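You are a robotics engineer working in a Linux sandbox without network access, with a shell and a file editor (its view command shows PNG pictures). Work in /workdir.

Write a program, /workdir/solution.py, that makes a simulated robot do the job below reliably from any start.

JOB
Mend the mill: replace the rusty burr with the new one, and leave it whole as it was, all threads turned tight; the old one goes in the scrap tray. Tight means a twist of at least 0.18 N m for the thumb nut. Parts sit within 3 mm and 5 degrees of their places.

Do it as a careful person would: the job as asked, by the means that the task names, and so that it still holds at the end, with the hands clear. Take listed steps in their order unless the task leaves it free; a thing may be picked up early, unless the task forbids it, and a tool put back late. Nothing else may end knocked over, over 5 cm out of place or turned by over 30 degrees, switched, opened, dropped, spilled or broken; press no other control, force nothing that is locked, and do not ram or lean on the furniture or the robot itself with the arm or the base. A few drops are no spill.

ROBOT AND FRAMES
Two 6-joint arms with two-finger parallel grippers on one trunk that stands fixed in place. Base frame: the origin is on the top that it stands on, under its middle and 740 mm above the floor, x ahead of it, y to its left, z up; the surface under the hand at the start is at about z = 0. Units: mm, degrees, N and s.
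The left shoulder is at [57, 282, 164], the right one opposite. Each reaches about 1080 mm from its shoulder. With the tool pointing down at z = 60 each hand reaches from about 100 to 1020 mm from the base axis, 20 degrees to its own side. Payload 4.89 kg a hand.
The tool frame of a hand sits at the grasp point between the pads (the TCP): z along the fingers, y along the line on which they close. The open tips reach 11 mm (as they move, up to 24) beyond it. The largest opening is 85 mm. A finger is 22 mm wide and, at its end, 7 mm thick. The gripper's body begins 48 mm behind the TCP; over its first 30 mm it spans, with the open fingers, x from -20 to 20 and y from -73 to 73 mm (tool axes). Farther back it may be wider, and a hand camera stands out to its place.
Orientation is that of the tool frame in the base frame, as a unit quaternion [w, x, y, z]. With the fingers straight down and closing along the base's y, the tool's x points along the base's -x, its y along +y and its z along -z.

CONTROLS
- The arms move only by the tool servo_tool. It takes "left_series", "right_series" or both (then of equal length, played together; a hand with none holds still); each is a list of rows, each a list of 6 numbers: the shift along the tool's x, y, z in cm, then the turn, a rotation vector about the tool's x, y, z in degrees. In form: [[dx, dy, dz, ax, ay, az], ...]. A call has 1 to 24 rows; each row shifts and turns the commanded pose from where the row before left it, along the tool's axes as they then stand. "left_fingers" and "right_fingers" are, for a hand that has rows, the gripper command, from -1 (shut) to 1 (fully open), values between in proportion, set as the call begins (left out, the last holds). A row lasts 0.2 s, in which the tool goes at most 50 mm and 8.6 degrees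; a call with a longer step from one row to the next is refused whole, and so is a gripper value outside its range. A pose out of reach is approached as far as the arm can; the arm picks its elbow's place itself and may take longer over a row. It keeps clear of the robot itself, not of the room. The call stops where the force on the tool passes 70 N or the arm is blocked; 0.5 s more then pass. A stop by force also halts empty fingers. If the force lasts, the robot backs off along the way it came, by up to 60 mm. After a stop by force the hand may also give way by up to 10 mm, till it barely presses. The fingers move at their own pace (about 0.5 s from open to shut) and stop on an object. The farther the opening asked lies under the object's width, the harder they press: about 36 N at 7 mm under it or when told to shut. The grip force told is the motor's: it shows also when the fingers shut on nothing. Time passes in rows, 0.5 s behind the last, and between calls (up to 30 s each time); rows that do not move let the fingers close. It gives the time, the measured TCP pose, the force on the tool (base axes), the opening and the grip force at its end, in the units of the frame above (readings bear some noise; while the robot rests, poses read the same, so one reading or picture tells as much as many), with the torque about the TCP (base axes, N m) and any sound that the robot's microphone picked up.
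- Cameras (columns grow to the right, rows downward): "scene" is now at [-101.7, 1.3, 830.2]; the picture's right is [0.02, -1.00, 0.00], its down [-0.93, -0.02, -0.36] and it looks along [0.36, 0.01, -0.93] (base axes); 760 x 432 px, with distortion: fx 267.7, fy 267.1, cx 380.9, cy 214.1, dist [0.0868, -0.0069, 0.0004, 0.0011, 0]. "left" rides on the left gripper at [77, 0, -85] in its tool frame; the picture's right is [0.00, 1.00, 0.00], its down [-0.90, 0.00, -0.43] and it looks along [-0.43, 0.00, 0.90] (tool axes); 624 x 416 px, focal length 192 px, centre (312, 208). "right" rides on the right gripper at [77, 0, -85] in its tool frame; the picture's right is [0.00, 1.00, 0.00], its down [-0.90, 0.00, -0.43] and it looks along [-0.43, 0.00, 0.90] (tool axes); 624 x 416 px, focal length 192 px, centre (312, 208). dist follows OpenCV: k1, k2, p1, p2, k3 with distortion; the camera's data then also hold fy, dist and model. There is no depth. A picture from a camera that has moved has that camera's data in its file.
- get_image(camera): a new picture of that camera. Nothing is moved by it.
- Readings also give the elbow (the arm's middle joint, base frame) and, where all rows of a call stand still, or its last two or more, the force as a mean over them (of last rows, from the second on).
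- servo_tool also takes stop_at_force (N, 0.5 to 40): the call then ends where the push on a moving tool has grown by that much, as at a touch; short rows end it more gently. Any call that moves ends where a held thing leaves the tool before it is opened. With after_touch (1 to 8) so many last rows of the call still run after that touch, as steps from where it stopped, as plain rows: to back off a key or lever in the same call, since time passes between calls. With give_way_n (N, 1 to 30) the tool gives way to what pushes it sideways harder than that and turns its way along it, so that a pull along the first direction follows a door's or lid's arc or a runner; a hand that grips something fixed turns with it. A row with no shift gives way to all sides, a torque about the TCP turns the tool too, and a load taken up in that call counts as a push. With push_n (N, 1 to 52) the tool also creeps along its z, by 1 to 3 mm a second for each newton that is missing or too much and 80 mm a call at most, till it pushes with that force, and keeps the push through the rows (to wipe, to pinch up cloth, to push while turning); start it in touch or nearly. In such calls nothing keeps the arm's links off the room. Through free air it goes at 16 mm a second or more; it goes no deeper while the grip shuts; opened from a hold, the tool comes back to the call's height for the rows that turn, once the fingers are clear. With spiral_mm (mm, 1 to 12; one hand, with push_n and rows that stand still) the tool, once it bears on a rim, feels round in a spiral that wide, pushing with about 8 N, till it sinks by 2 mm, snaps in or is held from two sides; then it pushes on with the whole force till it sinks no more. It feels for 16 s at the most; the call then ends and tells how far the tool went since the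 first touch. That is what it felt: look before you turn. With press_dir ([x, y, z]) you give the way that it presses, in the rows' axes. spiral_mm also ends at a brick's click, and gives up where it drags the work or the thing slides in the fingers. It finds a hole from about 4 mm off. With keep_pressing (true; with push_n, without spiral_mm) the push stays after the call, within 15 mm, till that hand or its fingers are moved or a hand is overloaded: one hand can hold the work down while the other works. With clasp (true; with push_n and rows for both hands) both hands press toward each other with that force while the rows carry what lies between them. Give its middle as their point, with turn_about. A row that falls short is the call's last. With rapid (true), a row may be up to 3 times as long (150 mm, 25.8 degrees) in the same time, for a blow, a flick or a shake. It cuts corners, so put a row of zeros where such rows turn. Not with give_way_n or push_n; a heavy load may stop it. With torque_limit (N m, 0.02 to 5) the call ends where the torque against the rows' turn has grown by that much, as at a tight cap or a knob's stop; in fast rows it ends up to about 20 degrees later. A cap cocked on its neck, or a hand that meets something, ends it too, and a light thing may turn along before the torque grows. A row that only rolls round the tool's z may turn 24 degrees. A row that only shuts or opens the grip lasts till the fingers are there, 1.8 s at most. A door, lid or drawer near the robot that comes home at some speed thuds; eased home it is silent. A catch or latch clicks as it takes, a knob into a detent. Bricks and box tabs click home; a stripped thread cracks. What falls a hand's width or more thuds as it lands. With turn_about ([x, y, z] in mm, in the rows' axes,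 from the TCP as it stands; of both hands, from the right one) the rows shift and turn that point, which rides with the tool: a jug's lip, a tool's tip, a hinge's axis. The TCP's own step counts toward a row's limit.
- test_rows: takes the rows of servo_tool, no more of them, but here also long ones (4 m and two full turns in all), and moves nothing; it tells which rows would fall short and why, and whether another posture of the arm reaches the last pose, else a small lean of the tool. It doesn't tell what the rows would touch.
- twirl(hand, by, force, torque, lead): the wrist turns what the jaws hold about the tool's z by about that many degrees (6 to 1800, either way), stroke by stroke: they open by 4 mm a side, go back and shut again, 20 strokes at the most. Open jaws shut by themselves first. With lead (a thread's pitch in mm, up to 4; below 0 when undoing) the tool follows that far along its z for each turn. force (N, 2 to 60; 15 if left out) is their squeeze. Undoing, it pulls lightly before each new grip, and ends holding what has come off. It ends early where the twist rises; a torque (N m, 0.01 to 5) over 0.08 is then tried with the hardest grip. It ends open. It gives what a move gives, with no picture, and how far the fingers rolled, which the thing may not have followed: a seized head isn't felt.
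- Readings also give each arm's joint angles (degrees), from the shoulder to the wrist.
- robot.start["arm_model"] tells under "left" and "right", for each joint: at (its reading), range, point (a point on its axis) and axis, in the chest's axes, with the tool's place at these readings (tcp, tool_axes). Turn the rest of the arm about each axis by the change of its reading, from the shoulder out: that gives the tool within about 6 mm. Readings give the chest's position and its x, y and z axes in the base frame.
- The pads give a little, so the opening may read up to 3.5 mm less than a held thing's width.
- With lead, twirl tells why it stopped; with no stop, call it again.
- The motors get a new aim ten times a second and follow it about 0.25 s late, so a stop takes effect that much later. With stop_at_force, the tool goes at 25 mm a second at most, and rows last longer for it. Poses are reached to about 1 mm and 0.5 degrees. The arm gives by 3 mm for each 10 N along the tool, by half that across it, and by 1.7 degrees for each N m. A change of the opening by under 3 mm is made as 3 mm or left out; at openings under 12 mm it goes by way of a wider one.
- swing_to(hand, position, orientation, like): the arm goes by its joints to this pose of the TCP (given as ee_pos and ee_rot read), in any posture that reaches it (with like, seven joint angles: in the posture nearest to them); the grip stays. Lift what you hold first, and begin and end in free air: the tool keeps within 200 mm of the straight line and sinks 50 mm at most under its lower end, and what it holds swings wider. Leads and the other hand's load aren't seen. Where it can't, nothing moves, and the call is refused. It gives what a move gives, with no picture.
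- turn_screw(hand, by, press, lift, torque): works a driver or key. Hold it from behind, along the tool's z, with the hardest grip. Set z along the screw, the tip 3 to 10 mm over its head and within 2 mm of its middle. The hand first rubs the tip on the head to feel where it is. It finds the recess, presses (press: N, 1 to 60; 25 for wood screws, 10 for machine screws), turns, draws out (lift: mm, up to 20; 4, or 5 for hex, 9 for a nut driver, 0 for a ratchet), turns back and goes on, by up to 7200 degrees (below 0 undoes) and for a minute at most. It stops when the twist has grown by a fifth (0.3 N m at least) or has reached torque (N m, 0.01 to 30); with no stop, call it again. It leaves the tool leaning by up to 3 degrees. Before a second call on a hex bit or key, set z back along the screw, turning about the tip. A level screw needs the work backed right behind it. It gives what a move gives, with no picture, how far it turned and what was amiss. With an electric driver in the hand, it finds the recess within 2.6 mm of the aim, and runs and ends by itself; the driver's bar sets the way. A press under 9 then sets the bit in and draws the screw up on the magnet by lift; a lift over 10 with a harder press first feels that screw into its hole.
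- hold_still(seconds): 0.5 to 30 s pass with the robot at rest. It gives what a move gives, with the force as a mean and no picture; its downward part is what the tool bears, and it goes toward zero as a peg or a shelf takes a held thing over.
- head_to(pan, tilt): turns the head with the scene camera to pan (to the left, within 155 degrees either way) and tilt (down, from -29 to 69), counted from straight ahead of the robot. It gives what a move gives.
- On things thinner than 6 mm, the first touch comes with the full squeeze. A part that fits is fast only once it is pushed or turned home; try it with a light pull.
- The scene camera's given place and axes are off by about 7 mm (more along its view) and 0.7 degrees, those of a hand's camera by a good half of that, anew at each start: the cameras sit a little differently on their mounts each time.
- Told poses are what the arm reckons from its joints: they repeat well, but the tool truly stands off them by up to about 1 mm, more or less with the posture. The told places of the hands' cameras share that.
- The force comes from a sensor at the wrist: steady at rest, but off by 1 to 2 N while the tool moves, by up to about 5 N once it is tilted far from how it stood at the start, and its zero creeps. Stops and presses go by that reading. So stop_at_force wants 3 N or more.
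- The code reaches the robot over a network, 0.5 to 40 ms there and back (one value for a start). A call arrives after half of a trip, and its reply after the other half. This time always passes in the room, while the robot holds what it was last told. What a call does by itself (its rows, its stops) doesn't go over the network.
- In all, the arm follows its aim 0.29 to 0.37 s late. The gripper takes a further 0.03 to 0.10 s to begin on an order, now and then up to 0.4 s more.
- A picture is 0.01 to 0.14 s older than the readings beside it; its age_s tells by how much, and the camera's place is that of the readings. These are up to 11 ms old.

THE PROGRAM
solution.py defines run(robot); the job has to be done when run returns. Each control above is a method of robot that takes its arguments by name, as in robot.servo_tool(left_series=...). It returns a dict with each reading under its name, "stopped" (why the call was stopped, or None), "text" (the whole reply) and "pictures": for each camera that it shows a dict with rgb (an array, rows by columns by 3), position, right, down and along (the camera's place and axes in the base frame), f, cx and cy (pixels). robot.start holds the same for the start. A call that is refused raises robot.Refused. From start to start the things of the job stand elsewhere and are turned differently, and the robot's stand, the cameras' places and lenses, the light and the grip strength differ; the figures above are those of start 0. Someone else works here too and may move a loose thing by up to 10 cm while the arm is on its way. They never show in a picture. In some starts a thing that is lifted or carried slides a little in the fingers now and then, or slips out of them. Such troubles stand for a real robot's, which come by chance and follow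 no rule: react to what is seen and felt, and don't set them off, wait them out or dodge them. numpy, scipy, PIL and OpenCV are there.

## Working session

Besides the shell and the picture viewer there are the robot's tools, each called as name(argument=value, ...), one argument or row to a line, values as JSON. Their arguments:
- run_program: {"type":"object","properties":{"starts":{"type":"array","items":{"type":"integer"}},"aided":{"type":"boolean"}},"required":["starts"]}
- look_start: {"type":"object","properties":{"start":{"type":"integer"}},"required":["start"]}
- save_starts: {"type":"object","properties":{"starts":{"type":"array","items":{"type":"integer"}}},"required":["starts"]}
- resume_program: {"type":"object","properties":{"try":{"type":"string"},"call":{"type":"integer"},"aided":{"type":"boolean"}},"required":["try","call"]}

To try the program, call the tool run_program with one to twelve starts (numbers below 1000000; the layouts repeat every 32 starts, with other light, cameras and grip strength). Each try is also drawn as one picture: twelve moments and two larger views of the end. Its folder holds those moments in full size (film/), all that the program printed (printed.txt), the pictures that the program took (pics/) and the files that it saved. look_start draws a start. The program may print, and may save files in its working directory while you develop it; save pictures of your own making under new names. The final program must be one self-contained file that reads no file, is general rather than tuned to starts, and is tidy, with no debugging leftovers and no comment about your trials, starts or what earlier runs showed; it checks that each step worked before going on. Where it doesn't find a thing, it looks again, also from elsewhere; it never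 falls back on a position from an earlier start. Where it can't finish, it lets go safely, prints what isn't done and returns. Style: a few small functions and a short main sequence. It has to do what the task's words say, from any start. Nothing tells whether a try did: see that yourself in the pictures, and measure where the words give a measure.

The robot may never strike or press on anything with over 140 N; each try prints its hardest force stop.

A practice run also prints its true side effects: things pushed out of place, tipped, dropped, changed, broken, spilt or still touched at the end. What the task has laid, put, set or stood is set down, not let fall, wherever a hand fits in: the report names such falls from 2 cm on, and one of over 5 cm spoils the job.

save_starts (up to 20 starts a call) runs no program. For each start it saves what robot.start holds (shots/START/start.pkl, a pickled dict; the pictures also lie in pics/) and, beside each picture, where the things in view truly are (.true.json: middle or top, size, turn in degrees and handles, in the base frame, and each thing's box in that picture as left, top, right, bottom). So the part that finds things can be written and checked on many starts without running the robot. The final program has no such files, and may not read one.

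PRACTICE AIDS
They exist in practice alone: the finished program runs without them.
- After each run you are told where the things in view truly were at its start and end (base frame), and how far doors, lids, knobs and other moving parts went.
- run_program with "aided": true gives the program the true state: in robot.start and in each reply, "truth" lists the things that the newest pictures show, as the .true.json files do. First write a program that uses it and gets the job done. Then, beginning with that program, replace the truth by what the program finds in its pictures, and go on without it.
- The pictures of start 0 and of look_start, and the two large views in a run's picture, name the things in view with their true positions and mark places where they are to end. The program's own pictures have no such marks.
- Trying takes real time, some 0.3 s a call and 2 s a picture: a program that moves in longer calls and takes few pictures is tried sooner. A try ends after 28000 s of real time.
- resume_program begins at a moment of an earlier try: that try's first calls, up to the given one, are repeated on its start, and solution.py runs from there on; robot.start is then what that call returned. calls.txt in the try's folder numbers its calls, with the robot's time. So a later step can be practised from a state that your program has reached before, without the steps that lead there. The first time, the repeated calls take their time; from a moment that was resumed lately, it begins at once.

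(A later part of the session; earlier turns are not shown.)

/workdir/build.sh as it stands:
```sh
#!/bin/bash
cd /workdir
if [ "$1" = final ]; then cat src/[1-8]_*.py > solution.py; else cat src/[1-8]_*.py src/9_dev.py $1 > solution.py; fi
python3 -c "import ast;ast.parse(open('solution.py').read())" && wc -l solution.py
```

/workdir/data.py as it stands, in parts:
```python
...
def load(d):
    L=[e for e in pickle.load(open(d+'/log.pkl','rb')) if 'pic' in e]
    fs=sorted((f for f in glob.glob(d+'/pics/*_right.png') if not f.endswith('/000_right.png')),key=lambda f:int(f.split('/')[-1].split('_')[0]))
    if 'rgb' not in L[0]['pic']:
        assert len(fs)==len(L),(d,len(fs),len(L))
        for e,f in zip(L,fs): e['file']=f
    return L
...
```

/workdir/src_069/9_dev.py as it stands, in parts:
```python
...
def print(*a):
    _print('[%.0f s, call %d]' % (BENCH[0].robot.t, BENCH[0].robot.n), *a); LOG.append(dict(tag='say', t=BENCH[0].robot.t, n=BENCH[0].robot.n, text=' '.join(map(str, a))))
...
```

View /workdir/runs/069_start237/film.png

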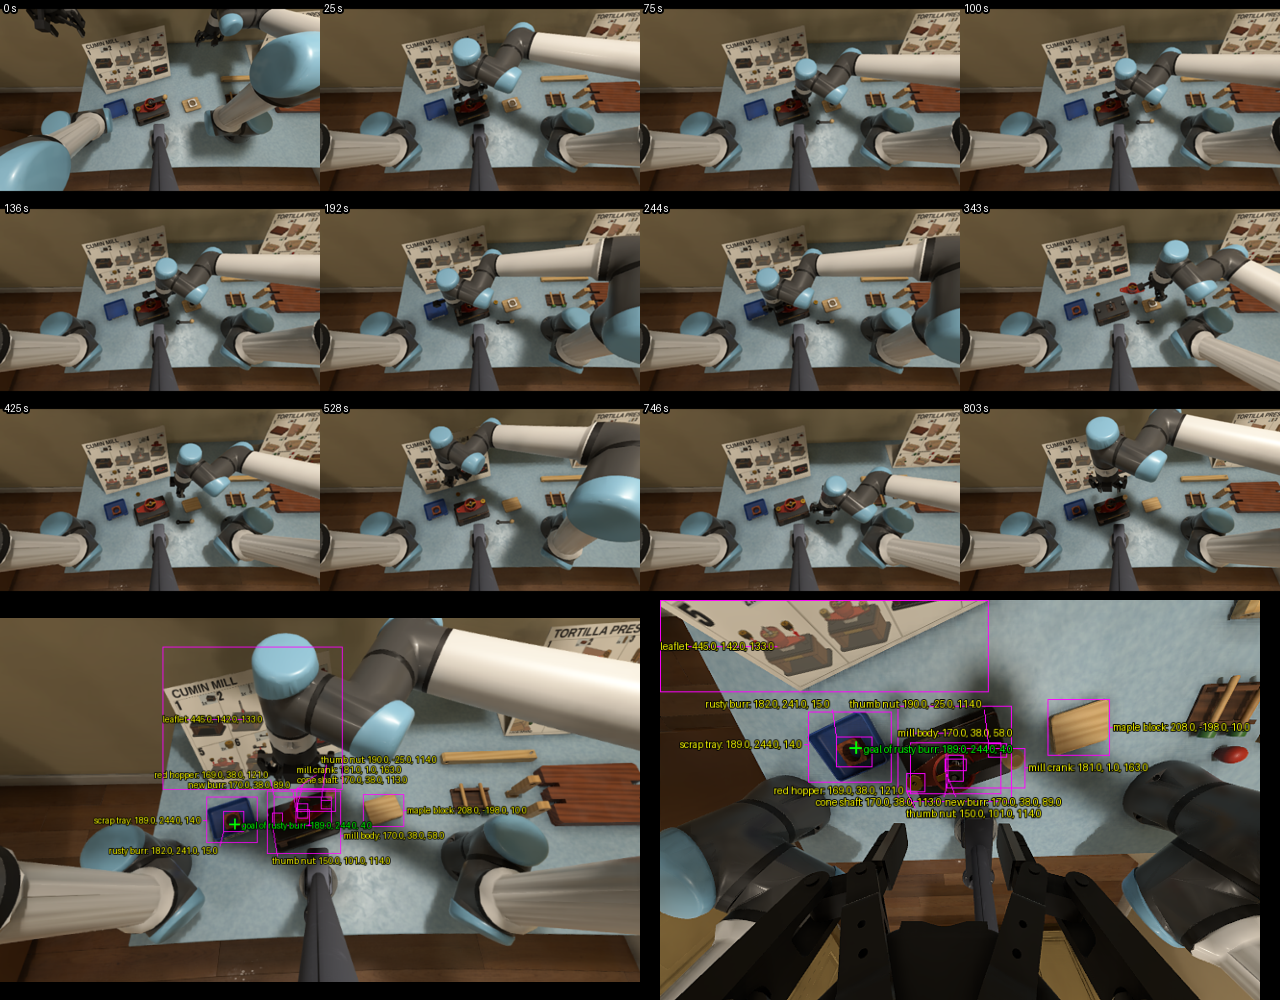

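```bash
cd /workdir; ls runs/069_start237; cat runs/069_start237/printed.txt; tail -5 runs/069_start237/calls.txt | cut -c1-300
```

```text
calls.txt
film
film.png
pics
printed.txt
solution.py
Trying again: the crank slipped out of the fingers.
The mill is mended.
443 793.6 s get_image
444 798.3 s servo_tool
445 799.4 s servo_tool
446 799.4 s get_image
447 802.5 s servo_tool
```

run_program(
  starts=[238,239,240,241,242,243,244,245,246,247],
  aided=false,
)

```text
start 238: the program ran to its end; ended at 818 s after 460 calls; force stops 0; side effects: none; picture: runs/070_start238/film.png
truly, at the start (base frame, mm): mill body middle [258.0, 77.0, 58.0], turned -84.0 degrees; new burr middle [237.0, -152.0, 31.0], turned -117.0 degrees; cone shaft middle [258.0, 77.0, 113.0], turned -84.0 degrees; red hopper middle [258.0, 77.0, 121.0], turned -84.0 degrees; mill crank middle [262.0, 38.0, 164.0], turned -84.0 degrees; thumb nut middle [250.0, 143.0, 114.0], turned -84.0 degrees; thumb nut middle [265.0, 12.0, 114.0], turned -84.0 degrees; rusty burr middle [258.0, 77.0, 89.0], turned -84.0 degrees; scrap tray top [227.0, 271.0, 4.0], turned -78.0 degrees; foil burrito middle [555.0, 295.0, 602.0], turned 0.0 degrees; short divider middle [540.0, -95.0, 607.0], turned 0.0 degrees; bamboo tray middle [600.0, 410.0, 585.0], turned 0.0 degrees; teal lunch box middle [600.0, 90.0, 609.0], turned -90.0 degrees; long divider middle [600.0, -152.0, 607.0], turned 0.0 degrees; orange spoon middle [600.0, -196.0, 590.0], turned 0.0 degrees; blue ice pack middle [668.0, 285.0, 607.0], turned 90.0 degrees
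truly, at the end (base frame, mm): mill body middle [257.0, 77.0, 58.0], turned -84.0 degrees; new burr middle [257.0, 77.0, 89.0], turned -174.0 degrees; cone shaft middle [257.0, 77.0, 113.0], turned -81.0 degrees; red hopper middle [256.0, 77.0, 121.0], turned -84.0 degrees; mill crank middle [263.0, 38.0, 164.0], turned -81.0 degrees; thumb nut middle [250.0, 143.0, 114.0], turned 2.0 degrees; thumb nut middle [264.0, 12.0, 114.0], turned -90.0 degrees; rusty burr middle [216.0, 270.0, 15.0], turned 11.0 degrees; scrap tray top [227.0, 271.0, 4.0], turned -78.0 degrees; leaflet middle [479.0, 30.0, 133.0], turned -89.0 degrees; scrap tray middle [227.0, 271.0, 14.0], turned -78.0 degrees; maple block middle [237.0, -152.0, 10.0], turned -117.0 degrees
The mill is mended.

start 239: the program ran to its end; ended at 704 s after 412 calls; force stops 0; side effects: none; picture: runs/070_start239/film.png
truly, at the start (base frame, mm): mill body middle [274.0, 66.0, 58.0], turned -94.0 degrees; new burr middle [233.0, -152.0, 31.0], turned -72.0 degrees; cone shaft middle [274.0, 66.0, 113.0], turned -94.0 degrees; red hopper middle [274.0, 66.0, 121.0], turned -94.0 degrees; mill crank middle [271.0, 27.0, 164.0], turned -94.0 degrees; thumb nut middle [279.0, 132.0, 114.0], turned -94.0 degrees; thumb nut middle [269.0, 0.0, 114.0], turned -94.0 degrees; rusty burr middle [274.0, 66.0, 89.0], turned -94.0 degrees; scrap tray top [287.0, 270.0, 4.0], turned -65.0 degrees; leaflet middle [525.0, 143.0, 133.0], turned -75.0 degrees; scrap tray middle [287.0, 270.0, 14.0], turned -65.0 degrees
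truly, at the end (base frame, mm): mill body middle [273.0, 66.0, 58.0], turned -94.0 degrees; new burr middle [273.0, 66.0, 89.0], turned -94.0 degrees; cone shaft middle [274.0, 66.0, 113.0], turned -94.0 degrees; red hopper middle [274.0, 66.0, 121.0], turned -95.0 degrees; mill crank middle [271.0, 27.0, 163.0], turned -94.0 degrees; thumb nut middle [279.0, 132.0, 114.0], turned -145.0 degrees; thumb nut middle [268.0, 0.0, 114.0], turned -115.0 degrees; rusty burr middle [274.0, 266.0, 15.0], turned 26.0 degrees; scrap tray top [286.0, 269.0, 4.0], turned -65.0 degrees; leaflet middle [525.0, 143.0, 133.0], turned -75.0 degrees; scrap tray middle [286.0, 269.0, 14.0], turned -65.0 degrees; maple block middle [233.0, -152.0, 10.0], turned -72.0 degrees
The mill is mended.

start 240: the program ran to its end; ended at 706 s after 411 calls; force stops 0; side effects: none; picture: runs/070_start240/film.png
truly, at the start (base frame, mm): mill body middle [169.0, 148.0, 58.0], turned -109.0 degrees; new burr middle [227.0, -122.0, 31.0], turned -74.0 degrees; cone shaft middle [169.0, 148.0, 113.0], turned -109.0 degrees; red hopper middle [169.0, 148.0, 121.0], turned -109.0 degrees; mill crank middle [157.0, 111.0, 164.0], turned -109.0 degrees; thumb nut middle [190.0, 211.0, 114.0], turned -109.0 degrees; thumb nut middle [148.0, 86.0, 114.0], turned -109.0 degrees; rusty burr middle [169.0, 148.0, 89.0], turned -109.0 degrees; scrap tray top [229.0, 366.0, 4.0], turned -76.0 degrees; leaflet middle [499.0, 138.0, 133.0], turned -83.0 degrees; scrap tray middle [229.0, 366.0, 14.0], turned -76.0 degrees
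truly, at the end (base frame, mm): mill body middle [170.0, 148.0, 58.0], turned -109.0 degrees; new burr middle [170.0, 148.0, 89.0], turned -109.0 degrees; cone shaft middle [170.0, 148.0, 113.0], turned -109.0 degrees; red hopper middle [170.0, 148.0, 121.0], turned -109.0 degrees; mill crank middle [157.0, 111.0, 164.0], turned -109.0 degrees; thumb nut middle [191.0, 210.0, 114.0], turned -132.0 degrees; thumb nut middle [149.0, 85.0, 114.0], turned -96.0 degrees; rusty burr middle [226.0, 367.0, 15.0], turned 16.0 degrees; scrap tray top [229.0, 366.0, 4.0], turned -76.0 degrees; scrap tray middle [229.0, 366.0, 14.0], turned -76.0 degrees; leaflet middle [499.0, 138.0, 133.0], turned -83.0 degrees; maple block middle [227.0, -122.0, 10.0], turned -74.0 degrees
The mill is mended.

start 241: the program ran to its end; ended at 733 s after 432 calls; force stops 0; side effects: none; picture: runs/070_start241/film.png
truly, at the start (base frame, mm): mill body middle [223.0, 47.0, 58.0], turned -79.0 degrees; new burr middle [283.0, -177.0, 31.0], turned -112.0 degrees; cone shaft middle [223.0, 47.0, 113.0], turned -79.0 degrees; red hopper middle [223.0, 47.0, 121.0], turned -79.0 degrees; mill crank middle [231.0, 9.0, 164.0], turned -79.0 degrees; thumb nut middle [210.0, 112.0, 114.0], turned -79.0 degrees; thumb nut middle [236.0, -17.0, 114.0], turned -79.0 degrees; rusty burr middle [223.0, 47.0, 89.0], turned -79.0 degrees; scrap tray top [207.0, 244.0, 4.0], turned -75.0 degrees; leaflet middle [495.0, 30.0, 133.0], turned -99.0 degrees; maple block middle [283.0, -177.0, 10.0], turned -112.0 degrees; scrap tray middle [207.0, 244.0, 14.0], turned -75.0 degrees
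truly, at the end (base frame, mm): mill body middle [222.0, 47.0, 58.0], turned -79.0 degrees; new burr middle [222.0, 47.0, 89.0], turned -169.0 degrees; cone shaft middle [223.0, 47.0, 113.0], turned -78.0 degrees; red hopper middle [223.0, 47.0, 121.0], turned -79.0 degrees; mill crank middle [230.0, 9.0, 164.0], turned -78.0 degrees; thumb nut middle [210.0, 112.0, 114.0], turned 5.0 degrees; thumb nut middle [235.0, -18.0, 114.0], turned 5.0 degrees; rusty burr middle [200.0, 243.0, 15.0], turned 15.0 degrees; scrap tray top [207.0, 244.0, 4.0], turned -75.0 degrees; leaflet middle [495.0, 30.0, 133.0], turned -99.0 degrees; scrap tray middle [207.0, 244.0, 14.0], turned -75.0 degrees; maple block middle [283.0, -176.0, 10.0], turned -112.0 degrees
The mill is mended.

start 242: the program ran to its end; ended at 726 s after 410 calls; force stops 0; side effects: none; picture: runs/070_start242/film.png
truly, at the start (base frame, mm): mill body middle [208.0, 7.0, 58.0], turned -65.0 degrees; new burr middle [282.0, -211.0, 31.0], turned -73.0 degrees; cone shaft middle [208.0, 6.0, 113.0], turned -65.0 degrees; red hopper middle [208.0, 7.0, 121.0], turned -65.0 degrees; mill crank middle [225.0, -29.0, 164.0], turned -65.0 degrees; thumb nut middle [180.0, 66.0, 114.0], turned -65.0 degrees; thumb nut middle [237.0, -53.0, 114.0], turned -65.0 degrees; rusty burr middle [208.0, 7.0, 89.0], turned -65.0 degrees; scrap tray top [288.0, 236.0, 4.0], turned -110.0 degrees; maple block middle [282.0, -211.0, 10.0], turned -73.0 degrees; leaflet middle [498.0, 114.0, 133.0], turned -86.0 degrees; scrap tray middle [288.0, 236.0, 14.0], turned -110.0 degrees; hinge pin middle [282.0, -437.0, 21.0], turned -90.0 degrees
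truly, at the end (base frame, mm): mill body middle [208.0, 6.0, 58.0], turned -65.0 degrees; new burr middle [208.0, 6.0, 89.0], turned -66.0 degrees; cone shaft middle [208.0, 6.0, 113.0], turned -65.0 degrees; red hopper middle [208.0, 6.0, 121.0], turned -64.0 degrees; mill crank middle [225.0, -29.0, 163.0], turned -65.0 degrees; thumb nut middle [180.0, 66.0, 114.0], turned 38.0 degrees; thumb nut middle [236.0, -53.0, 114.0], turned 35.0 degrees; rusty burr middle [280.0, 241.0, 15.0], turned -20.0 degrees; scrap tray top [288.0, 236.0, 4.0], turned -110.0 degrees; maple block middle [283.0, -211.0, 10.0], turned -73.0 degrees; leaflet middle [498.0, 114.0, 133.0], turned -86.0 degrees; scrap tray middle [288.0, 236.0, 14.0], turned -110.0 degrees
The mill is mended.

start 243: the program ran to its end; ended at 726 s after 405 calls; force stops 0; side effects: none; picture: runs/070_start243/film.png
truly, at the start (base frame, mm): mill body middle [181.0, 202.0, 58.0], turned -106.0 degrees; new burr middle [190.0, -38.0, 31.0], turned -84.0 degrees; cone shaft middle [181.0, 202.0, 113.0], turned -106.0 degrees; red hopper middle [181.0, 202.0, 121.0], turned -106.0 degrees; mill crank middle [171.0, 165.0, 164.0], turned -106.0 degrees; thumb nut middle [199.0, 266.0, 114.0], turned -106.0 degrees; thumb nut middle [164.0, 139.0, 114.0], turned -106.0 degrees; rusty burr middle [181.0, 202.0, 89.0], turned -106.0 degrees; scrap tray top [239.0, 403.0, 4.0], turned -78.0 degrees; leaflet middle [424.0, 178.0, 133.0], turned -93.0 degrees; scrap tray middle [239.0, 403.0, 14.0], turned -78.0 degrees
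truly, at the end (base frame, mm): mill body middle [181.0, 202.0, 58.0], turned -105.0 degrees; new burr middle [181.0, 202.0, 89.0], turned -105.0 degrees; cone shaft middle [181.0, 202.0, 113.0], turned -106.0 degrees; red hopper middle [181.0, 202.0, 121.0], turned -106.0 degrees; mill crank middle [171.0, 164.0, 163.0], turned -106.0 degrees; thumb nut middle [199.0, 266.0, 114.0], turned -132.0 degrees; thumb nut middle [164.0, 138.0, 114.0], turned -54.0 degrees; rusty burr middle [228.0, 401.0, 15.0], turned 12.0 degrees; scrap tray top [238.0, 403.0, 4.0], turned -78.0 degrees; leaflet middle [424.0, 178.0, 133.0], turned -93.0 degrees; scrap tray middle [238.0, 403.0, 14.0], turned -78.0 degrees; maple block middle [190.0, -38.0, 10.0], turned -84.0 degrees
The mill is mended.

start 244: the program ran to its end; ended at 797 s after 432 calls; force stops 0; side effects: none; picture: runs/070_start244/film.png
truly, at the start (base frame, mm): mill body middle [138.0, 86.0, 58.0], turned -82.0 degrees; new burr middle [199.0, -154.0, 31.0], turned -110.0 degrees; cone shaft middle [138.0, 86.0, 113.0], turned -82.0 degrees; red hopper middle [138.0, 86.0, 121.0], turned -82.0 degrees; mill crank middle [144.0, 47.0, 164.0], turned -82.0 degrees; thumb nut middle [129.0, 151.0, 114.0], turned -82.0 degrees; thumb nut middle [148.0, 20.0, 114.0], turned -82.0 degrees; rusty burr middle [138.0, 86.0, 89.0], turned -82.0 degrees; scrap tray top [207.0, 303.0, 4.0], turned -108.0 degrees; leaflet middle [420.0, 42.0, 133.0], turned -89.0 degrees
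truly, at the end (base frame, mm): mill body middle [139.0, 85.0, 58.0], turned -82.0 degrees; new burr middle [139.0, 85.0, 89.0], turned -173.0 degrees; cone shaft middle [139.0, 84.0, 113.0], turned -82.0 degrees; red hopper middle [139.0, 84.0, 121.0], turned -83.0 degrees; mill crank middle [144.0, 46.0, 163.0], turned -82.0 degrees; thumb nut middle [130.0, 150.0, 114.0], turned -147.0 degrees; thumb nut middle [148.0, 19.0, 114.0], turned -57.0 degrees; rusty burr middle [198.0, 306.0, 15.0], turned -18.0 degrees; scrap tray top [205.0, 304.0, 4.0], turned -108.0 degrees; leaflet middle [420.0, 42.0, 133.0], turned -89.0 degrees; scrap tray middle [205.0, 304.0, 14.0], turned -108.0 degrees; maple block middle [199.0, -155.0, 10.0], turned -109.0 degrees
The mill is mended.

start 245: the program ran to its end; ended at 502 s after 400 calls; force stops 0; side effects: none; picture: runs/070_start245/film.png
truly, at the start (base frame, mm): mill body middle [140.0, 88.0, 58.0], turned -77.0 degrees; new burr middle [197.0, -124.0, 31.0], turned -109.0 degrees; cone shaft middle [140.0, 88.0, 113.0], turned -77.0 degrees; red hopper middle [140.0, 88.0, 121.0], turned -77.0 degrees; mill crank middle [148.0, 50.0, 164.0], turned -77.0 degrees; thumb nut middle [125.0, 152.0, 114.0], turned -77.0 degrees; thumb nut middle [155.0, 24.0, 114.0], turned -77.0 degrees; rusty burr middle [140.0, 88.0, 89.0], turned -77.0 degrees; scrap tray top [216.0, 309.0, 4.0], turned -90.0 degrees; leaflet middle [387.0, -12.0, 133.0], turned -91.0 degrees; scrap tray middle [216.0, 309.0, 14.0], turned -90.0 degrees
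truly, at the end (base frame, mm): mill body middle [139.0, 88.0, 58.0], turned -77.0 degrees; new burr middle [197.0, -124.0, 31.0], turned -109.0 degrees; cone shaft middle [139.0, 88.0, 113.0], turned -77.0 degrees; red hopper middle [139.0, 88.0, 121.0], turned -77.0 degrees; mill crank middle [106.0, -104.0, 18.0], turned -90.0 degrees; thumb nut middle [361.0, -271.0, 10.0], turned -168.0 degrees; thumb nut middle [271.0, -255.0, 10.0], turned -103.0 degrees; rusty burr middle [139.0, 88.0, 89.0], turned -77.0 degrees; scrap tray top [216.0, 309.0, 4.0], turned -90.0 degrees; hinge pin middle [282.0, -387.0, 21.0], turned -90.0 degrees; pin rest middle [285.0, -415.0, 11.0], turned -90.0 degrees; hinge pin middle [282.0, -443.0, 21.0], turned -90.0 degrees; maple block middle [197.0, -124.0, 10.0], turned -109.0 degrees; red knob middle [197.0, -460.0, 18.0], turned 90.0 degrees; leaflet middle [393.0, -13.0, 133.0], turned -90.0 degrees; tall upright middle [300.0, -535.0, 55.0], turned -90.0 degrees
Trying again: the thumb nut slipped out of the fingers.
Trying again: the thumb nut slipped out of the fingers.
Trying again: the fingers met something on their way to the thumb nut.
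Stopped: the thumb nut lies where the hand cannot grip it. Not done: taking off a thumb nut, taking off the hopper, putting the rusty burr in the scrap tray, fitting the new burr, fitting the hopper, tightening a thumb nut, tightening a thumb nut, squaring the shaft, fitting the crank, leaving the tray in its place.

start 246: the program ran to its end; ended at 723 s after 422 calls; force stops 0; side effects: none; picture: runs/070_start246/film.png
truly, at the start (base frame, mm): mill body middle [175.0, 51.0, 58.0], turned -76.0 degrees; new burr middle [202.0, -154.0, 31.0], turned -115.0 degrees; cone shaft middle [175.0, 50.0, 113.0], turned -76.0 degrees; red hopper middle [175.0, 51.0, 121.0], turned -76.0 degrees; mill crank middle [184.0, 13.0, 164.0], turned -76.0 degrees; thumb nut middle [159.0, 115.0, 114.0], turned -76.0 degrees; thumb nut middle [190.0, -14.0, 114.0], turned -76.0 degrees; rusty burr middle [175.0, 51.0, 89.0], turned -76.0 degrees; scrap tray top [245.0, 276.0, 4.0], turned -102.0 degrees; leaflet middle [474.0, 17.0, 133.0], turned -83.0 degrees; scrap tray middle [245.0, 276.0, 14.0], turned -102.0 degrees; maple block middle [202.0, -154.0, 10.0], turned -115.0 degrees
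truly, at the end (base frame, mm): mill body middle [174.0, 50.0, 58.0], turned -76.0 degrees; new burr middle [174.0, 50.0, 89.0], turned -167.0 degrees; cone shaft middle [174.0, 50.0, 113.0], turned -75.0 degrees; red hopper middle [174.0, 50.0, 121.0], turned -76.0 degrees; mill crank middle [184.0, 12.0, 163.0], turned -75.0 degrees; thumb nut middle [158.0, 114.0, 114.0], turned 12.0 degrees; thumb nut middle [190.0, -14.0, 114.0], turned -40.0 degrees; rusty burr middle [234.0, 278.0, 15.0], turned -12.0 degrees; scrap tray top [245.0, 276.0, 4.0], turned -102.0 degrees; maple block middle [202.0, -154.0, 10.0], turned -115.0 degrees; leaflet middle [474.0, 17.0, 133.0], turned -83.0 degrees; scrap tray middle [245.0, 276.0, 14.0], turned -102.0 degrees
The mill is mended.

start 247: the program ran to its end; ended at 714 s after 417 calls; force stops 0; side effects: none; picture: runs/070_start247/film.png
truly, at the start (base frame, mm): mill body middle [250.0, 30.0, 58.0], turned -101.0 degrees; new burr middle [196.0, -198.0, 31.0], turned -100.0 degrees; cone shaft middle [250.0, 29.0, 113.0], turned -101.0 degrees; red hopper middle [250.0, 30.0, 121.0], turned -101.0 degrees; mill crank middle [243.0, -9.0, 164.0], turned -101.0 degrees; thumb nut middle [263.0, 94.0, 114.0], turned -101.0 degrees; thumb nut middle [237.0, -35.0, 114.0], turned -101.0 degrees; rusty burr middle [250.0, 30.0, 89.0], turned -101.0 degrees; scrap tray top [192.0, 250.0, 4.0], turned -81.0 degrees; leaflet middle [456.0, -18.0, 133.0], turned -93.0 degrees; scrap tray middle [192.0, 250.0, 14.0], turned -81.0 degrees
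truly, at the end (base frame, mm): mill body middle [250.0, 29.0, 58.0], turned -102.0 degrees; new burr middle [250.0, 29.0, 89.0], turned 168.0 degrees; cone shaft middle [250.0, 29.0, 113.0], turned -102.0 degrees; red hopper middle [250.0, 29.0, 121.0], turned -102.0 degrees; mill crank middle [242.0, -9.0, 163.0], turned -102.0 degrees; thumb nut middle [263.0, 94.0, 114.0], turned 165.0 degrees; thumb nut middle [236.0, -36.0, 114.0], turned -130.0 degrees; rusty burr middle [187.0, 249.0, 15.0], turned 10.0 degrees; scrap tray top [192.0, 250.0, 4.0], turned -81.0 degrees; leaflet middle [456.0, -18.0, 133.0], turned -93.0 degrees; maple block middle [196.0, -198.0, 10.0], turned -100.0 degrees; scrap tray middle [192.0, 250.0, 14.0], turned -81.0 degrees
The mill is mended.
```

View /workdir/runs/070_start245/film.png

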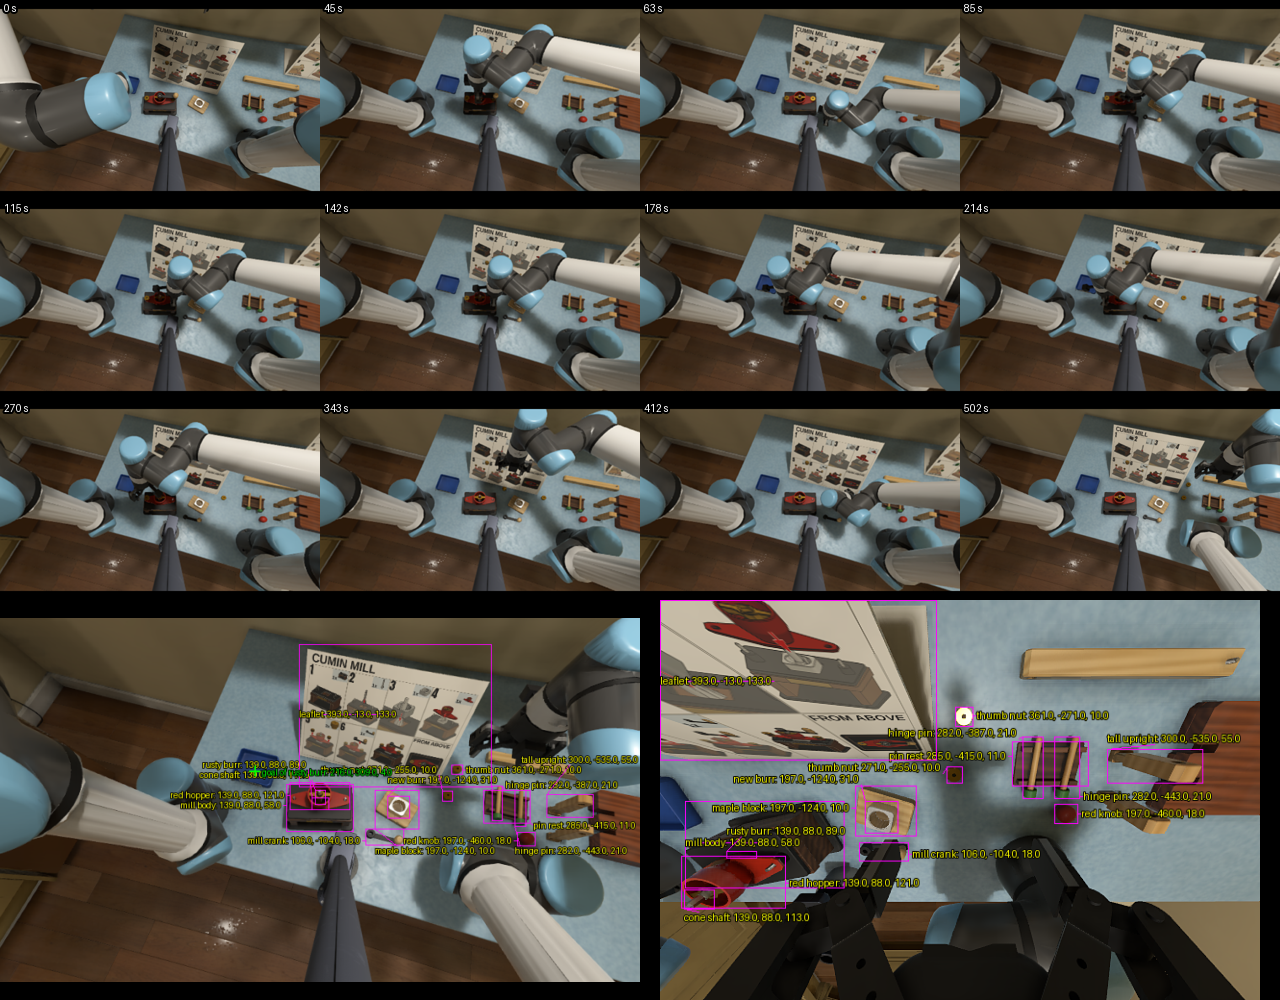

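```bash
cd /workdir; ls runs/070_start245/pics | tr '\n' ' ' | cut -c1-3000; echo; grep -c test_rows runs/070_start245/calls.txt; grep -v servo_tool runs/070_start245/calls.txt | awk '{printf "%s:%s:%s ", $1,$2,substr($4,1,1)}'; echo; cat src/9_dev.py; cat y0.py; cat mont.py; cat vt.py
```

```text
000_left.json 000_left.png 000_right.json 000_right.png 000_scene.json 000_scene.png 007_right.json 007_right.png 009_right.json 009_right.png 012_right.json 012_right.png 014_right.json 014_right.png 017_right.json 017_right.png 019_right.json 019_right.png 026_right.json 026_right.png 031_right.json 031_right.png 045_right.json 045_right.png 049_right.json 049_right.png 054_right.json 054_right.png 110_right.json 110_right.png 115_right.json 115_right.png 119_right.json 119_right.png 167_right.json 167_right.png 169_right.json 169_right.png 171_right.json 171_right.png 173_right.json 173_right.png 176_right.json 176_right.png 178_right.json 178_right.png 183_right.json 183_right.png 187_right.json 187_right.png 207_right.json 207_right.png 209_right.json 209_right.png 211_right.json 211_right.png 215_right.json 215_right.png 218_right.json 218_right.png 221_right.json 221_right.png 227_right.json 227_right.png 245_right.json 245_right.png 252_right.json 252_right.png 270_right.json 270_right.png 277_right.json 277_right.png 290_right.json 290_right.png 296_right.json 296_right.png 299_right.json 299_right.png 302_right.json 302_right.png 306_right.json 306_right.png 310_right.json 310_right.png 

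152
6:10.0:g 8:12.6:g 10:18.0:g 12:21.6:g 14:24.9:g 16:28.5:g 17:45.3:t 18:45.3:t 22:48.3:g 26:53.6:g 28:55.8:t 29:56.5:t 30:56.5:t 37:66.5:t 38:66.5:g 41:70.0:g 45:75.1:g 81:150.3:t 82:151.0:t 83:151.0:t 89:162.1:t 90:162.1:g 94:168.2:g 98:173.4:g 135:250.8:t 139:254.9:g 141:258.9:g 143:262.8:g 145:266.1:g 147:270.1:g 149:274.0:g 150:289.8:t 153:294.3:g 157:299.3:g 167:317.7:t 168:318.2:t 169:318.2:t 175:329.7:g 177:333.6:g 179:337.5:g 182:342.9:g 185:348.0:g 188:353.2:g 189:369.7:t 193:374.8:g 198:381.4:t 199:382.0:t 200:382.1:t 209:396.8:t 210:396.8:g 211:398.4:t 217:405.3:g 222:412.5:t 223:413.1:t 224:413.1:t 233:426.0:t 234:426.0:g 235:427.7:t 240:435.0:g 245:440.4:t 253:451.4:g 258:459.2:g 261:464.1:g 264:468.4:g 268:474.6:g 272:481.2:g 273:495.5:t 274:495.5:t 275:495.5:t 276:495.5:t 277:495.6:t 278:495.6:t 279:495.6:t 280:495.6:t 281:495.6:t 282:495.6:t 283:495.6:t 284:495.6:t 285:495.7:t 286:495.7:t 287:495.7:t 288:495.7:t 289:495.7:t 290:495.7:t 291:495.7:t 292:495.8:t 293:495.8:t 294:495.8:t 295:495.8:t 296:495.8:t 297:495.8:t 298:495.9:t 299:495.9:t 300:495.9:t 301:495.9:t 302:495.9:t 303:495.9:t 304:495.9:t 305:496.0:t 306:496.0:t 307:496.0:t 308:496.0:t 309:496.0:t 310:496.1:t 311:496.1:t 312:496.1:t 313:496.1:t 314:496.1:t 315:496.2:t 316:496.2:t 317:496.2:t 318:496.2:t 319:496.2:t 320:496.3:t 321:496.3:t 322:496.3:t 323:496.3:t 324:496.3:t 325:496.4:t 326:496.4:t 327:496.4:t 328:496.4:t 329:496.4:t 330:496.5:t 331:496.5:t 332:496.5:t 333:496.5:t 334:496.6:t 335:496.6:t 336:496.6:t 337:496.6:t 338:496.6:t 339:496.7:t 340:496.7:t 341:496.7:t 342:496.7:t 343:496.7:t 344:496.8:t 345:496.8:t 346:496.8:t 347:496.8:t 348:496.9:t 349:496.9:t 350:496.9:t 351:496.9:t 352:496.9:t 353:497.0:t 354:497.0:t 355:497.0:t 356:497.0:t 357:497.1:t 358:497.1:t 359:497.1:t 360:497.1:t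 361:497.2:t 362:497.2:t 363:497.2:t 364:497.3:t 365:497.3:t 366:497.3:t 367:497.3:t 368:497.3:t 369:497.3:t 370:497.4:t 371:497.4:t 372:497.5:t 373:497.5:t 374:497.5:t 375:497.5:t 376:497.5:t 377:497.6:t 378:497.6:t 379:497.6:t 380:497.6:t 381:497.7:t 382:497.7:t 383:497.7:t 384:497.8:t 385:497.9:t 386:497.9:t 387:497.9:t 388:497.9:t 389:498.0:t 390:498.0:t 391:498.0:t 392:498.0:t 393:498.1:t 394:498.1:t 395:498.1:t 396:498.1:t 399:501.1:t 


# ---- development logging
import pickle, time, traceback, sys
LOG = []
def _caller():
    f = sys._getframe(2); names = []
    while f and len(names) < 3:
        if not f.f_code.co_name.startswith(('_', '<')): names.append(f.f_code.co_name)
        f = f.f_back
    return '<'.join(names)
class Spy:
    def __init__(s, robot): s.r = robot; s.start = robot.start; s.Refused = robot.Refused; s.t = 0; s.n = 0
    def get_image(s, **k):
        r = s.r.get_image(**k); s.n += 1
        LOG.append(dict(tag='pic', n=s.n, who=_caller(), t=s.t, pic={a: b for a, b in r['pictures']['right'].items() if a != 'rgb'}, truth=r.get('truth'),
                        p=BENCH[0].hand.pose()[:3, 3], R=BENCH[0].hand.pose()[:3, :3], w=float(BENCH[0].hand.read('width')),
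                        things=[(t.name, None if t.pose is None else t.pose.copy()) for t in BENCH[0].things], corr=BENCH[0].lens and BENCH[0].lens.correction))
        return r
    def test_rows(s, **k):
        r = s.r.test_rows(**k); s.n += 1
        if 'every row' not in r['text']: LOG.append(dict(tag='test', n=s.n, t=s.t, text=r['text']))
        return r
    def servo_tool(s, **k):
        r = s.r.servo_tool(**k); s.n += 1; s.t = r['t']
        ex = [l for l in r['text'].split('\n') if not l.startswith(('t:', 'left_', 'right_', 'chest', 'head pan', 'right joints', 'left joints'))]
        P = frame(r['right_ee_pos'], rotation=Rotation.from_quat(np.roll(r['right_ee_rot'], -1)).as_matrix())
        LOG.append(dict(tag='move', n=s.n, who=_caller(), t=r['t'], p=P[:3, 3], yaw=heading(P), lean=float(leaning(P)), F=r['right_force'], M=r['right_moment'], w=r['right_width'], ex=ex,
                        opt={a: b for a, b in k.items() if 'series' not in a}))
        return r
BENCH = []
_init, _best_fit, _run, _print = Bench.__init__, best_fit, run, print
def _bench_init(s, robot): _init(s, robot); BENCH[:] = [s]
Bench.__init__ = _bench_init
def best_fit(shape, poses, views, others=(), errors=FLAT):
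    out = _best_fit(shape, poses, views, others, errors)
    name = [t.name for t in BENCH[0].things if t.shape is shape][0]
    LOG.append(dict(tag='fit', who=_caller(), name=name, score=out[0], pose=out[1], start=poses[0], t=BENCH[0].robot.t, n=BENCH[0].robot.n))
    return out
def print(*a):
    _print('[%.0f s, call %d]' % (BENCH[0].robot.t, BENCH[0].robot.n), *a); LOG.append(dict(tag='say', t=BENCH[0].robot.t, n=BENCH[0].robot.n, text=' '.join(map(str, a))))
def run(robot):
    try: _run(Spy(robot))
    except Exception: _print(traceback.format_exc()[-900:])
    finally: pickle.dump(LOG, open('log.pkl', 'wb'))

def tools(robot):
    hand = Hand(robot, "right")
    def truth():
        r = robot.get_image(camera='right')
        return [(t['centre'], t['yaw']) for t in r.get('truth', []) if t['name'] == 'thumb nut' and t['centre'][2] > 100]
    def say(*a):
        print('%.1f' % hand.reply['t'], hand.pose()[:3, 3].round(1), 'y%.1f' % heading(hand.pose()), 'F', hand.read('force'), 'Mz', hand.read('moment')[2], 'w', hand.read('width'), 'g', hand.read('grip_force'), *a)
    return hand, truth, say
import sys
from PIL import Image
def mont(files,out,cols=2,scale=1.5,crop=None):
    ims=[Image.open(f).convert('RGB') for f in files]
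    if crop: ims=[i.crop(crop) for i in ims]
    ims=[i.resize((int(i.width*scale),int(i.height*scale)),Image.LANCZOS) for i in ims]
    w=max(i.width for i in ims);h=max(i.height for i in ims)
    W=Image.new('RGB',(cols*w,((len(ims)+cols-1)//cols)*h))
    for k,im in enumerate(ims): W.paste(im,((k%cols)*w,(k//cols)*h))
    W.save(out)
if __name__=='__main__':
    out,cols,scale=sys.argv[1:4]
    crop=None;fs=sys.argv[4:]
    if ',' in fs[0]: crop=tuple(map(int,fs[0].split(',')));fs=fs[1:]
    mont(fs,out,int(cols),float(scale),crop)
import pickle,glob,time,sys
exec(''.join(open(f).read() for f in sorted(glob.glob('/workdir/src/[1-8]_*.py'))))
from data import load,load2,pic,rgb,true,sheet
SH={'mill body':BODY,'red hopper':HOPPER,'thumb nut':NUT,'new burr':burr_shape('steel'),'rusty burr':burr_shape('rust'),'mill crank':CRANK,'maple block':BLOCK,'scrap tray':TRAY,'cone shaft':SHAFT}
CEN={'cone shaft':(0,0,112.5),'mill body':(0,0,57.5),'red hopper':(0,0,21),'thumb nut':(0,0,10),'new burr':(0,0,11),'rusty burr':(0,0,11),'mill crank':(37.5,0,18),'maple block':(0,0,10),'scrap tray':(0,0,14)}
def tpose(t):
    R=frame(yaw=t['yaw'])@turn(y=t['tilt'] if t['name']=='mill crank' and t['tilt']<6 else 0)
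    P=frame(t['centre'])@R@frame(-np.array(CEN[t['name']],float))
    if t['tilt']==0:P[2,3]=t['foot_top_z'][0]
    if t['name']=='cone shaft':P[2,3]=0
    return P
def view(e,lens): return View(pic(e),lens,frame(e['p'],rotation=e['R']),e['w'])
def draw(v,items,crop=(162,40,462,340),s=3,gain=1.5):
    l,t,r,b=crop
    im=cv2.resize((255*(v.rgb[t:b,l:r]/255)**(1/gain)).astype(np.uint8),None,fx=s,fy=s,interpolation=cv2.INTER_CUBIC)
    for i,(sh,P) in enumerate(items):
        for p in v.outline(sh,P,items[:i]+items[i+1:])[2]:
            q=(p-[l,t]+.5)*s-.5
            if 0<=q[0]<im.shape[1]-1 and 0<=q[1]<im.shape[0]-1: cv2.circle(im,(int(q[0]*16),int(q[1]*16)),12,(0,255,0),-1,cv2.LINE_AA,4)
    return im
np.set_printoptions(suppress=True,linewidth=200)
class FakeRobot:
    def __init__(s,e): s.start={'right_ee_pos':e['p'],'right_ee_rot':np.roll(Rotation.from_matrix(e['R']).as_quat(),1),'right_width':e['w'],'right_force':[0,0,0]}
    def test_rows(s,**k): return {'text':'every row'}
def bench_at(run,n):
    L,P=load2(run);e=[p for p in P if p['n']<=n][-1]
    b=Bench(FakeRobot(e));b.lens=Lens(pic(P[0]));b.lens.correction=P[-1]['corr']
    S=[p for p in P if 'survey' in p['who']]
    for t,(_,pose) in zip(b.things,P[len(S)]['things']):t.pose=pose
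    b.space.carve([view(p,b.lens) for p in S[:6]],b.others())
    for t,(_,pose) in zip(b.things,e['things']):t.pose=pose
    return b,L,P
def space_pic(b,s=6):
    h=(b.space.field<0).sum(2)*CELL
    im=cv2.applyColorMap(np.clip(h*255/290,0,255).astype(np.uint8)[::-1,::-1],cv2.COLORMAP_JET)[...,::-1]
    im=cv2.resize(im,None,fx=s,fy=s,interpolation=cv2.INTER_NEAREST)
    for sh,p in b.others():
        for q in apply(p,sh.sparse): cv2.circle(im,(int((516-q[1])/CELL*s),int((556-q[0])/CELL*s)),1,(255,255,255),-1)
    return im
```

```bash
cd /workdir; P=runs/070_start245/pics; for n in 207 209 211 215 218 221 227 245 252 270 277 290 296 299 302 306 310; do python3 - <<E
import json,numpy as np
j=json.load(open('$P/${n}_right.json'))
print('$n',np.round(j['position']),np.round(j['along'],2),np.round(j['right'],2))
E
done; python3 mont.py m245.png 3 0.75 $P/227_right.png $P/245_right.png $P/252_right.png $P/270_right.png $P/277_right.png $P/290_right.png $P/296_right.png $P/299_right.png $P/302_right.png $P/306_right.png $P/310_right.png; sed -n 236,276p runs/070_start245/calls.txt | tr '\n' ';'
```

```text
207 [199.  36. 305.] [ 0.28 -0.33 -0.9 ] [0.77 0.64 0.  ]
209 [216. -92. 305.] [ 0.18  0.39 -0.9 ] [-0.91  0.42 -0.  ]
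211 [326. -22. 305.] [-0.43 -0.   -0.9 ] [-0. -1.  0.]
215 [340. -24. 316.] [-0.42 -0.   -0.91] [ 0. -1.  0.]
218 [231. -93. 275.] [ 0.18  0.39 -0.9 ] [-0.91  0.42  0.  ]
221 [214.  35. 246.] [ 0.28 -0.33 -0.9 ] [ 0.76  0.65 -0.  ]
227 [140. -37. 121.] [ 0.74  0.07 -0.67] [0.14 0.96 0.26]
245 [ 302. -332.  126.] [-0.36  0.62 -0.7 ] [-0.87 -0.5  -0.  ]
252 [ 213. -178.  172.] [ 0.16 -0.29 -0.94] [-0.87 -0.49  0.  ]
270 [ 360. -428.   65.] [ 0.    0.94 -0.34] [-1.   -0.   -0.01]
277 [ 361. -348.  159.] [-0.01  0.43 -0.9 ] [-1.   -0.02 -0.01]
290 [ 413. -268.  314.] [-0.44 -0.   -0.9 ] [-0.01 -1.    0.01]
296 [ 328. -342.  315.] [ 0.18  0.39 -0.9 ] [-0.91  0.42  0.  ]
299 [ 234. -211.  304.] [ 0.28 -0.34 -0.9 ] [ 0.77  0.64 -0.  ]
302 [ 209. -213.  189.] [ 0.28 -0.32 -0.9 ] [0.76 0.65 0.  ]
306 [ 301. -339.  178.] [ 0.18  0.38 -0.91] [-0.9   0.43 -0.  ]
310 [ 361. -267.  178.] [-0.43 -0.   -0.9 ] [ 0. -1.  0.]
236 429.6 s servo_tool;237 431.6 s servo_tool;238 432.8 s servo_tool;239 435.0 s servo_tool;240 435.0 s get_image;241 436.4 s servo_tool;242 437.6 s servo_tool;243 438.8 s servo_tool;244 440.4 s servo_tool;245 440.4 s test_rows;246 442.0 s servo_tool;247 443.2 s servo_tool;248 444.4 s servo_tool;249 445.4 s servo_tool;250 446.8 s servo_tool;251 449.8 s servo_tool;252 451.4 s servo_tool;253 451.4 s get_image;254 453.2 s servo_tool;255 456.8 s servo_tool;256 458.2 s servo_tool;257 459.2 s servo_tool;258 459.2 s get_image;259 463.1 s servo_tool;260 464.1 s servo_tool;261 464.1 s get_image;262 466.6 s servo_tool;263 468.4 s servo_tool;264 468.4 s get_image;265 469.8 s servo_tool;266 473.3 s servo_tool;267 474.5 s servo_tool;268 474.6 s get_image;269 476.3 s servo_tool;270 480.1 s servo_tool;271 481.2 s servo_tool;272 481.2 s get_image;273 495.5 s test_rows;274 495.5 s test_rows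;275 495.5 s test_rows;276 495.5 s test_rows;
```

View /workdir/m245.png

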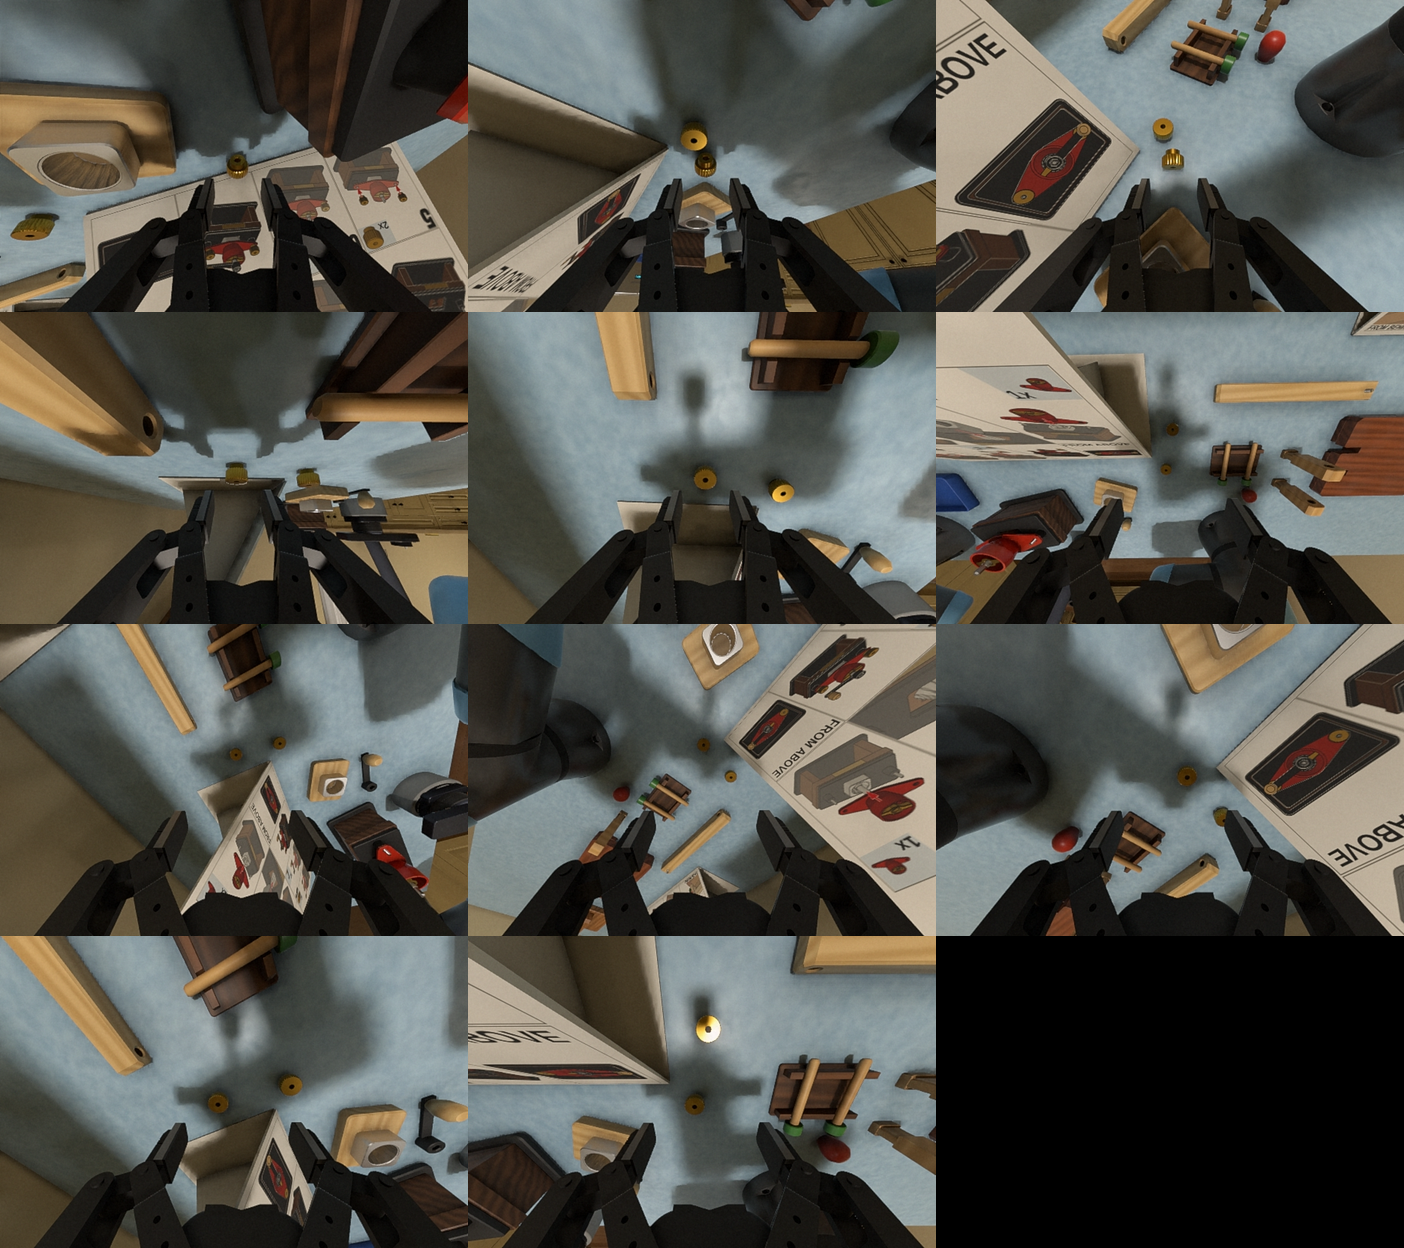

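```bash
cd /workdir; ./build.sh; cat show.py
```

```text
1580 solution.py
import pickle,sys,numpy as np
exec(open('/workdir/src/1_geometry.py').read())
np.set_printoptions(suppress=True,precision=1,linewidth=200)
L=pickle.load(open(sys.argv[1]+'/log.pkl','rb'));a,b=float(sys.argv[2]),float(sys.argv[3]);kinds=sys.argv[4] if len(sys.argv)>4 else 'move fit say test pic'
k=0
for e in L:
    k+=e['tag']=='pic'
    if not a<=e['t']<=b or e['tag'] not in kinds:continue
    if e['tag']=='move':print(e['n'],'%.1f'%e['t'],e['who'].replace('move<','').replace('play<','')[:26],e['p'],'y%.0f l%.0f'%(e['yaw'],e['lean']),'F',np.array(e['F']),'M%.2f w%.1f'%(e['M'][2],e['w']),*[x.replace('(right hand)','')[:110].split('; the commanded')[0] for x in e['ex']])
    elif e['tag']=='fit':print(e['n'],'   fit',e['who'].replace('best_fit<','')[:24],e['name'],'%.2f'%e['score'],e['pose'][:3,3],'y%.1f t%.0f'%(heading(e['pose']),tilt(e['pose'])),'d',offset(e['start'],e['pose'])[[0,1,2,5]])
    elif e['tag']=='pic':print(e['n'],'  pic',k)
    else:print(e['n'],e['tag'],e['text'][:170])
```

run_program(
  starts=[245],
  aided=true,
)

```text
start 245: the program ran to its end; ended at 823 s after 489 calls; force stops 0; side effects: none; picture: runs/071_start245/film.png
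truly, at the start (base frame, mm): mill body middle [140.0, 88.0, 58.0], turned -77.0 degrees; new burr middle [197.0, -124.0, 31.0], turned -109.0 degrees; cone shaft middle [140.0, 88.0, 113.0], turned -77.0 degrees; red hopper middle [140.0, 88.0, 121.0], turned -77.0 degrees; mill crank middle [148.0, 50.0, 164.0], turned -77.0 degrees; thumb nut middle [125.0, 152.0, 114.0], turned -77.0 degrees; thumb nut middle [155.0, 24.0, 114.0], turned -77.0 degrees; rusty burr middle [140.0, 88.0, 89.0], turned -77.0 degrees; scrap tray top [216.0, 309.0, 4.0], turned -90.0 degrees; leaflet middle [387.0, -12.0, 133.0], turned -91.0 degrees; scrap tray middle [216.0, 309.0, 14.0], turned -90.0 degrees
truly, at the end (base frame, mm): mill body middle [139.0, 87.0, 58.0], turned -77.0 degrees; new burr middle [139.0, 87.0, 89.0], turned 13.0 degrees; cone shaft middle [139.0, 87.0, 113.0], turned -77.0 degrees; red hopper middle [139.0, 87.0, 121.0], turned -78.0 degrees; mill crank middle [148.0, 49.0, 163.0], turned -77.0 degrees; thumb nut middle [124.0, 152.0, 114.0], turned -145.0 degrees; thumb nut middle [154.0, 23.0, 114.0], turned -75.0 degrees; rusty burr middle [206.0, 309.0, 15.0], turned 0.0 degrees; scrap tray top [216.0, 309.0, 4.0], turned -90.0 degrees; leaflet middle [388.0, -12.0, 133.0], turned -91.0 degrees; maple block middle [197.0, -124.0, 10.0], turned -109.0 degrees; scrap tray middle [216.0, 309.0, 14.0], turned -90.0 degrees
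[531 s, call 315] Trying again: the thumb nut slipped out of the fingers.
[820 s, call 488] The mill is mended.
```

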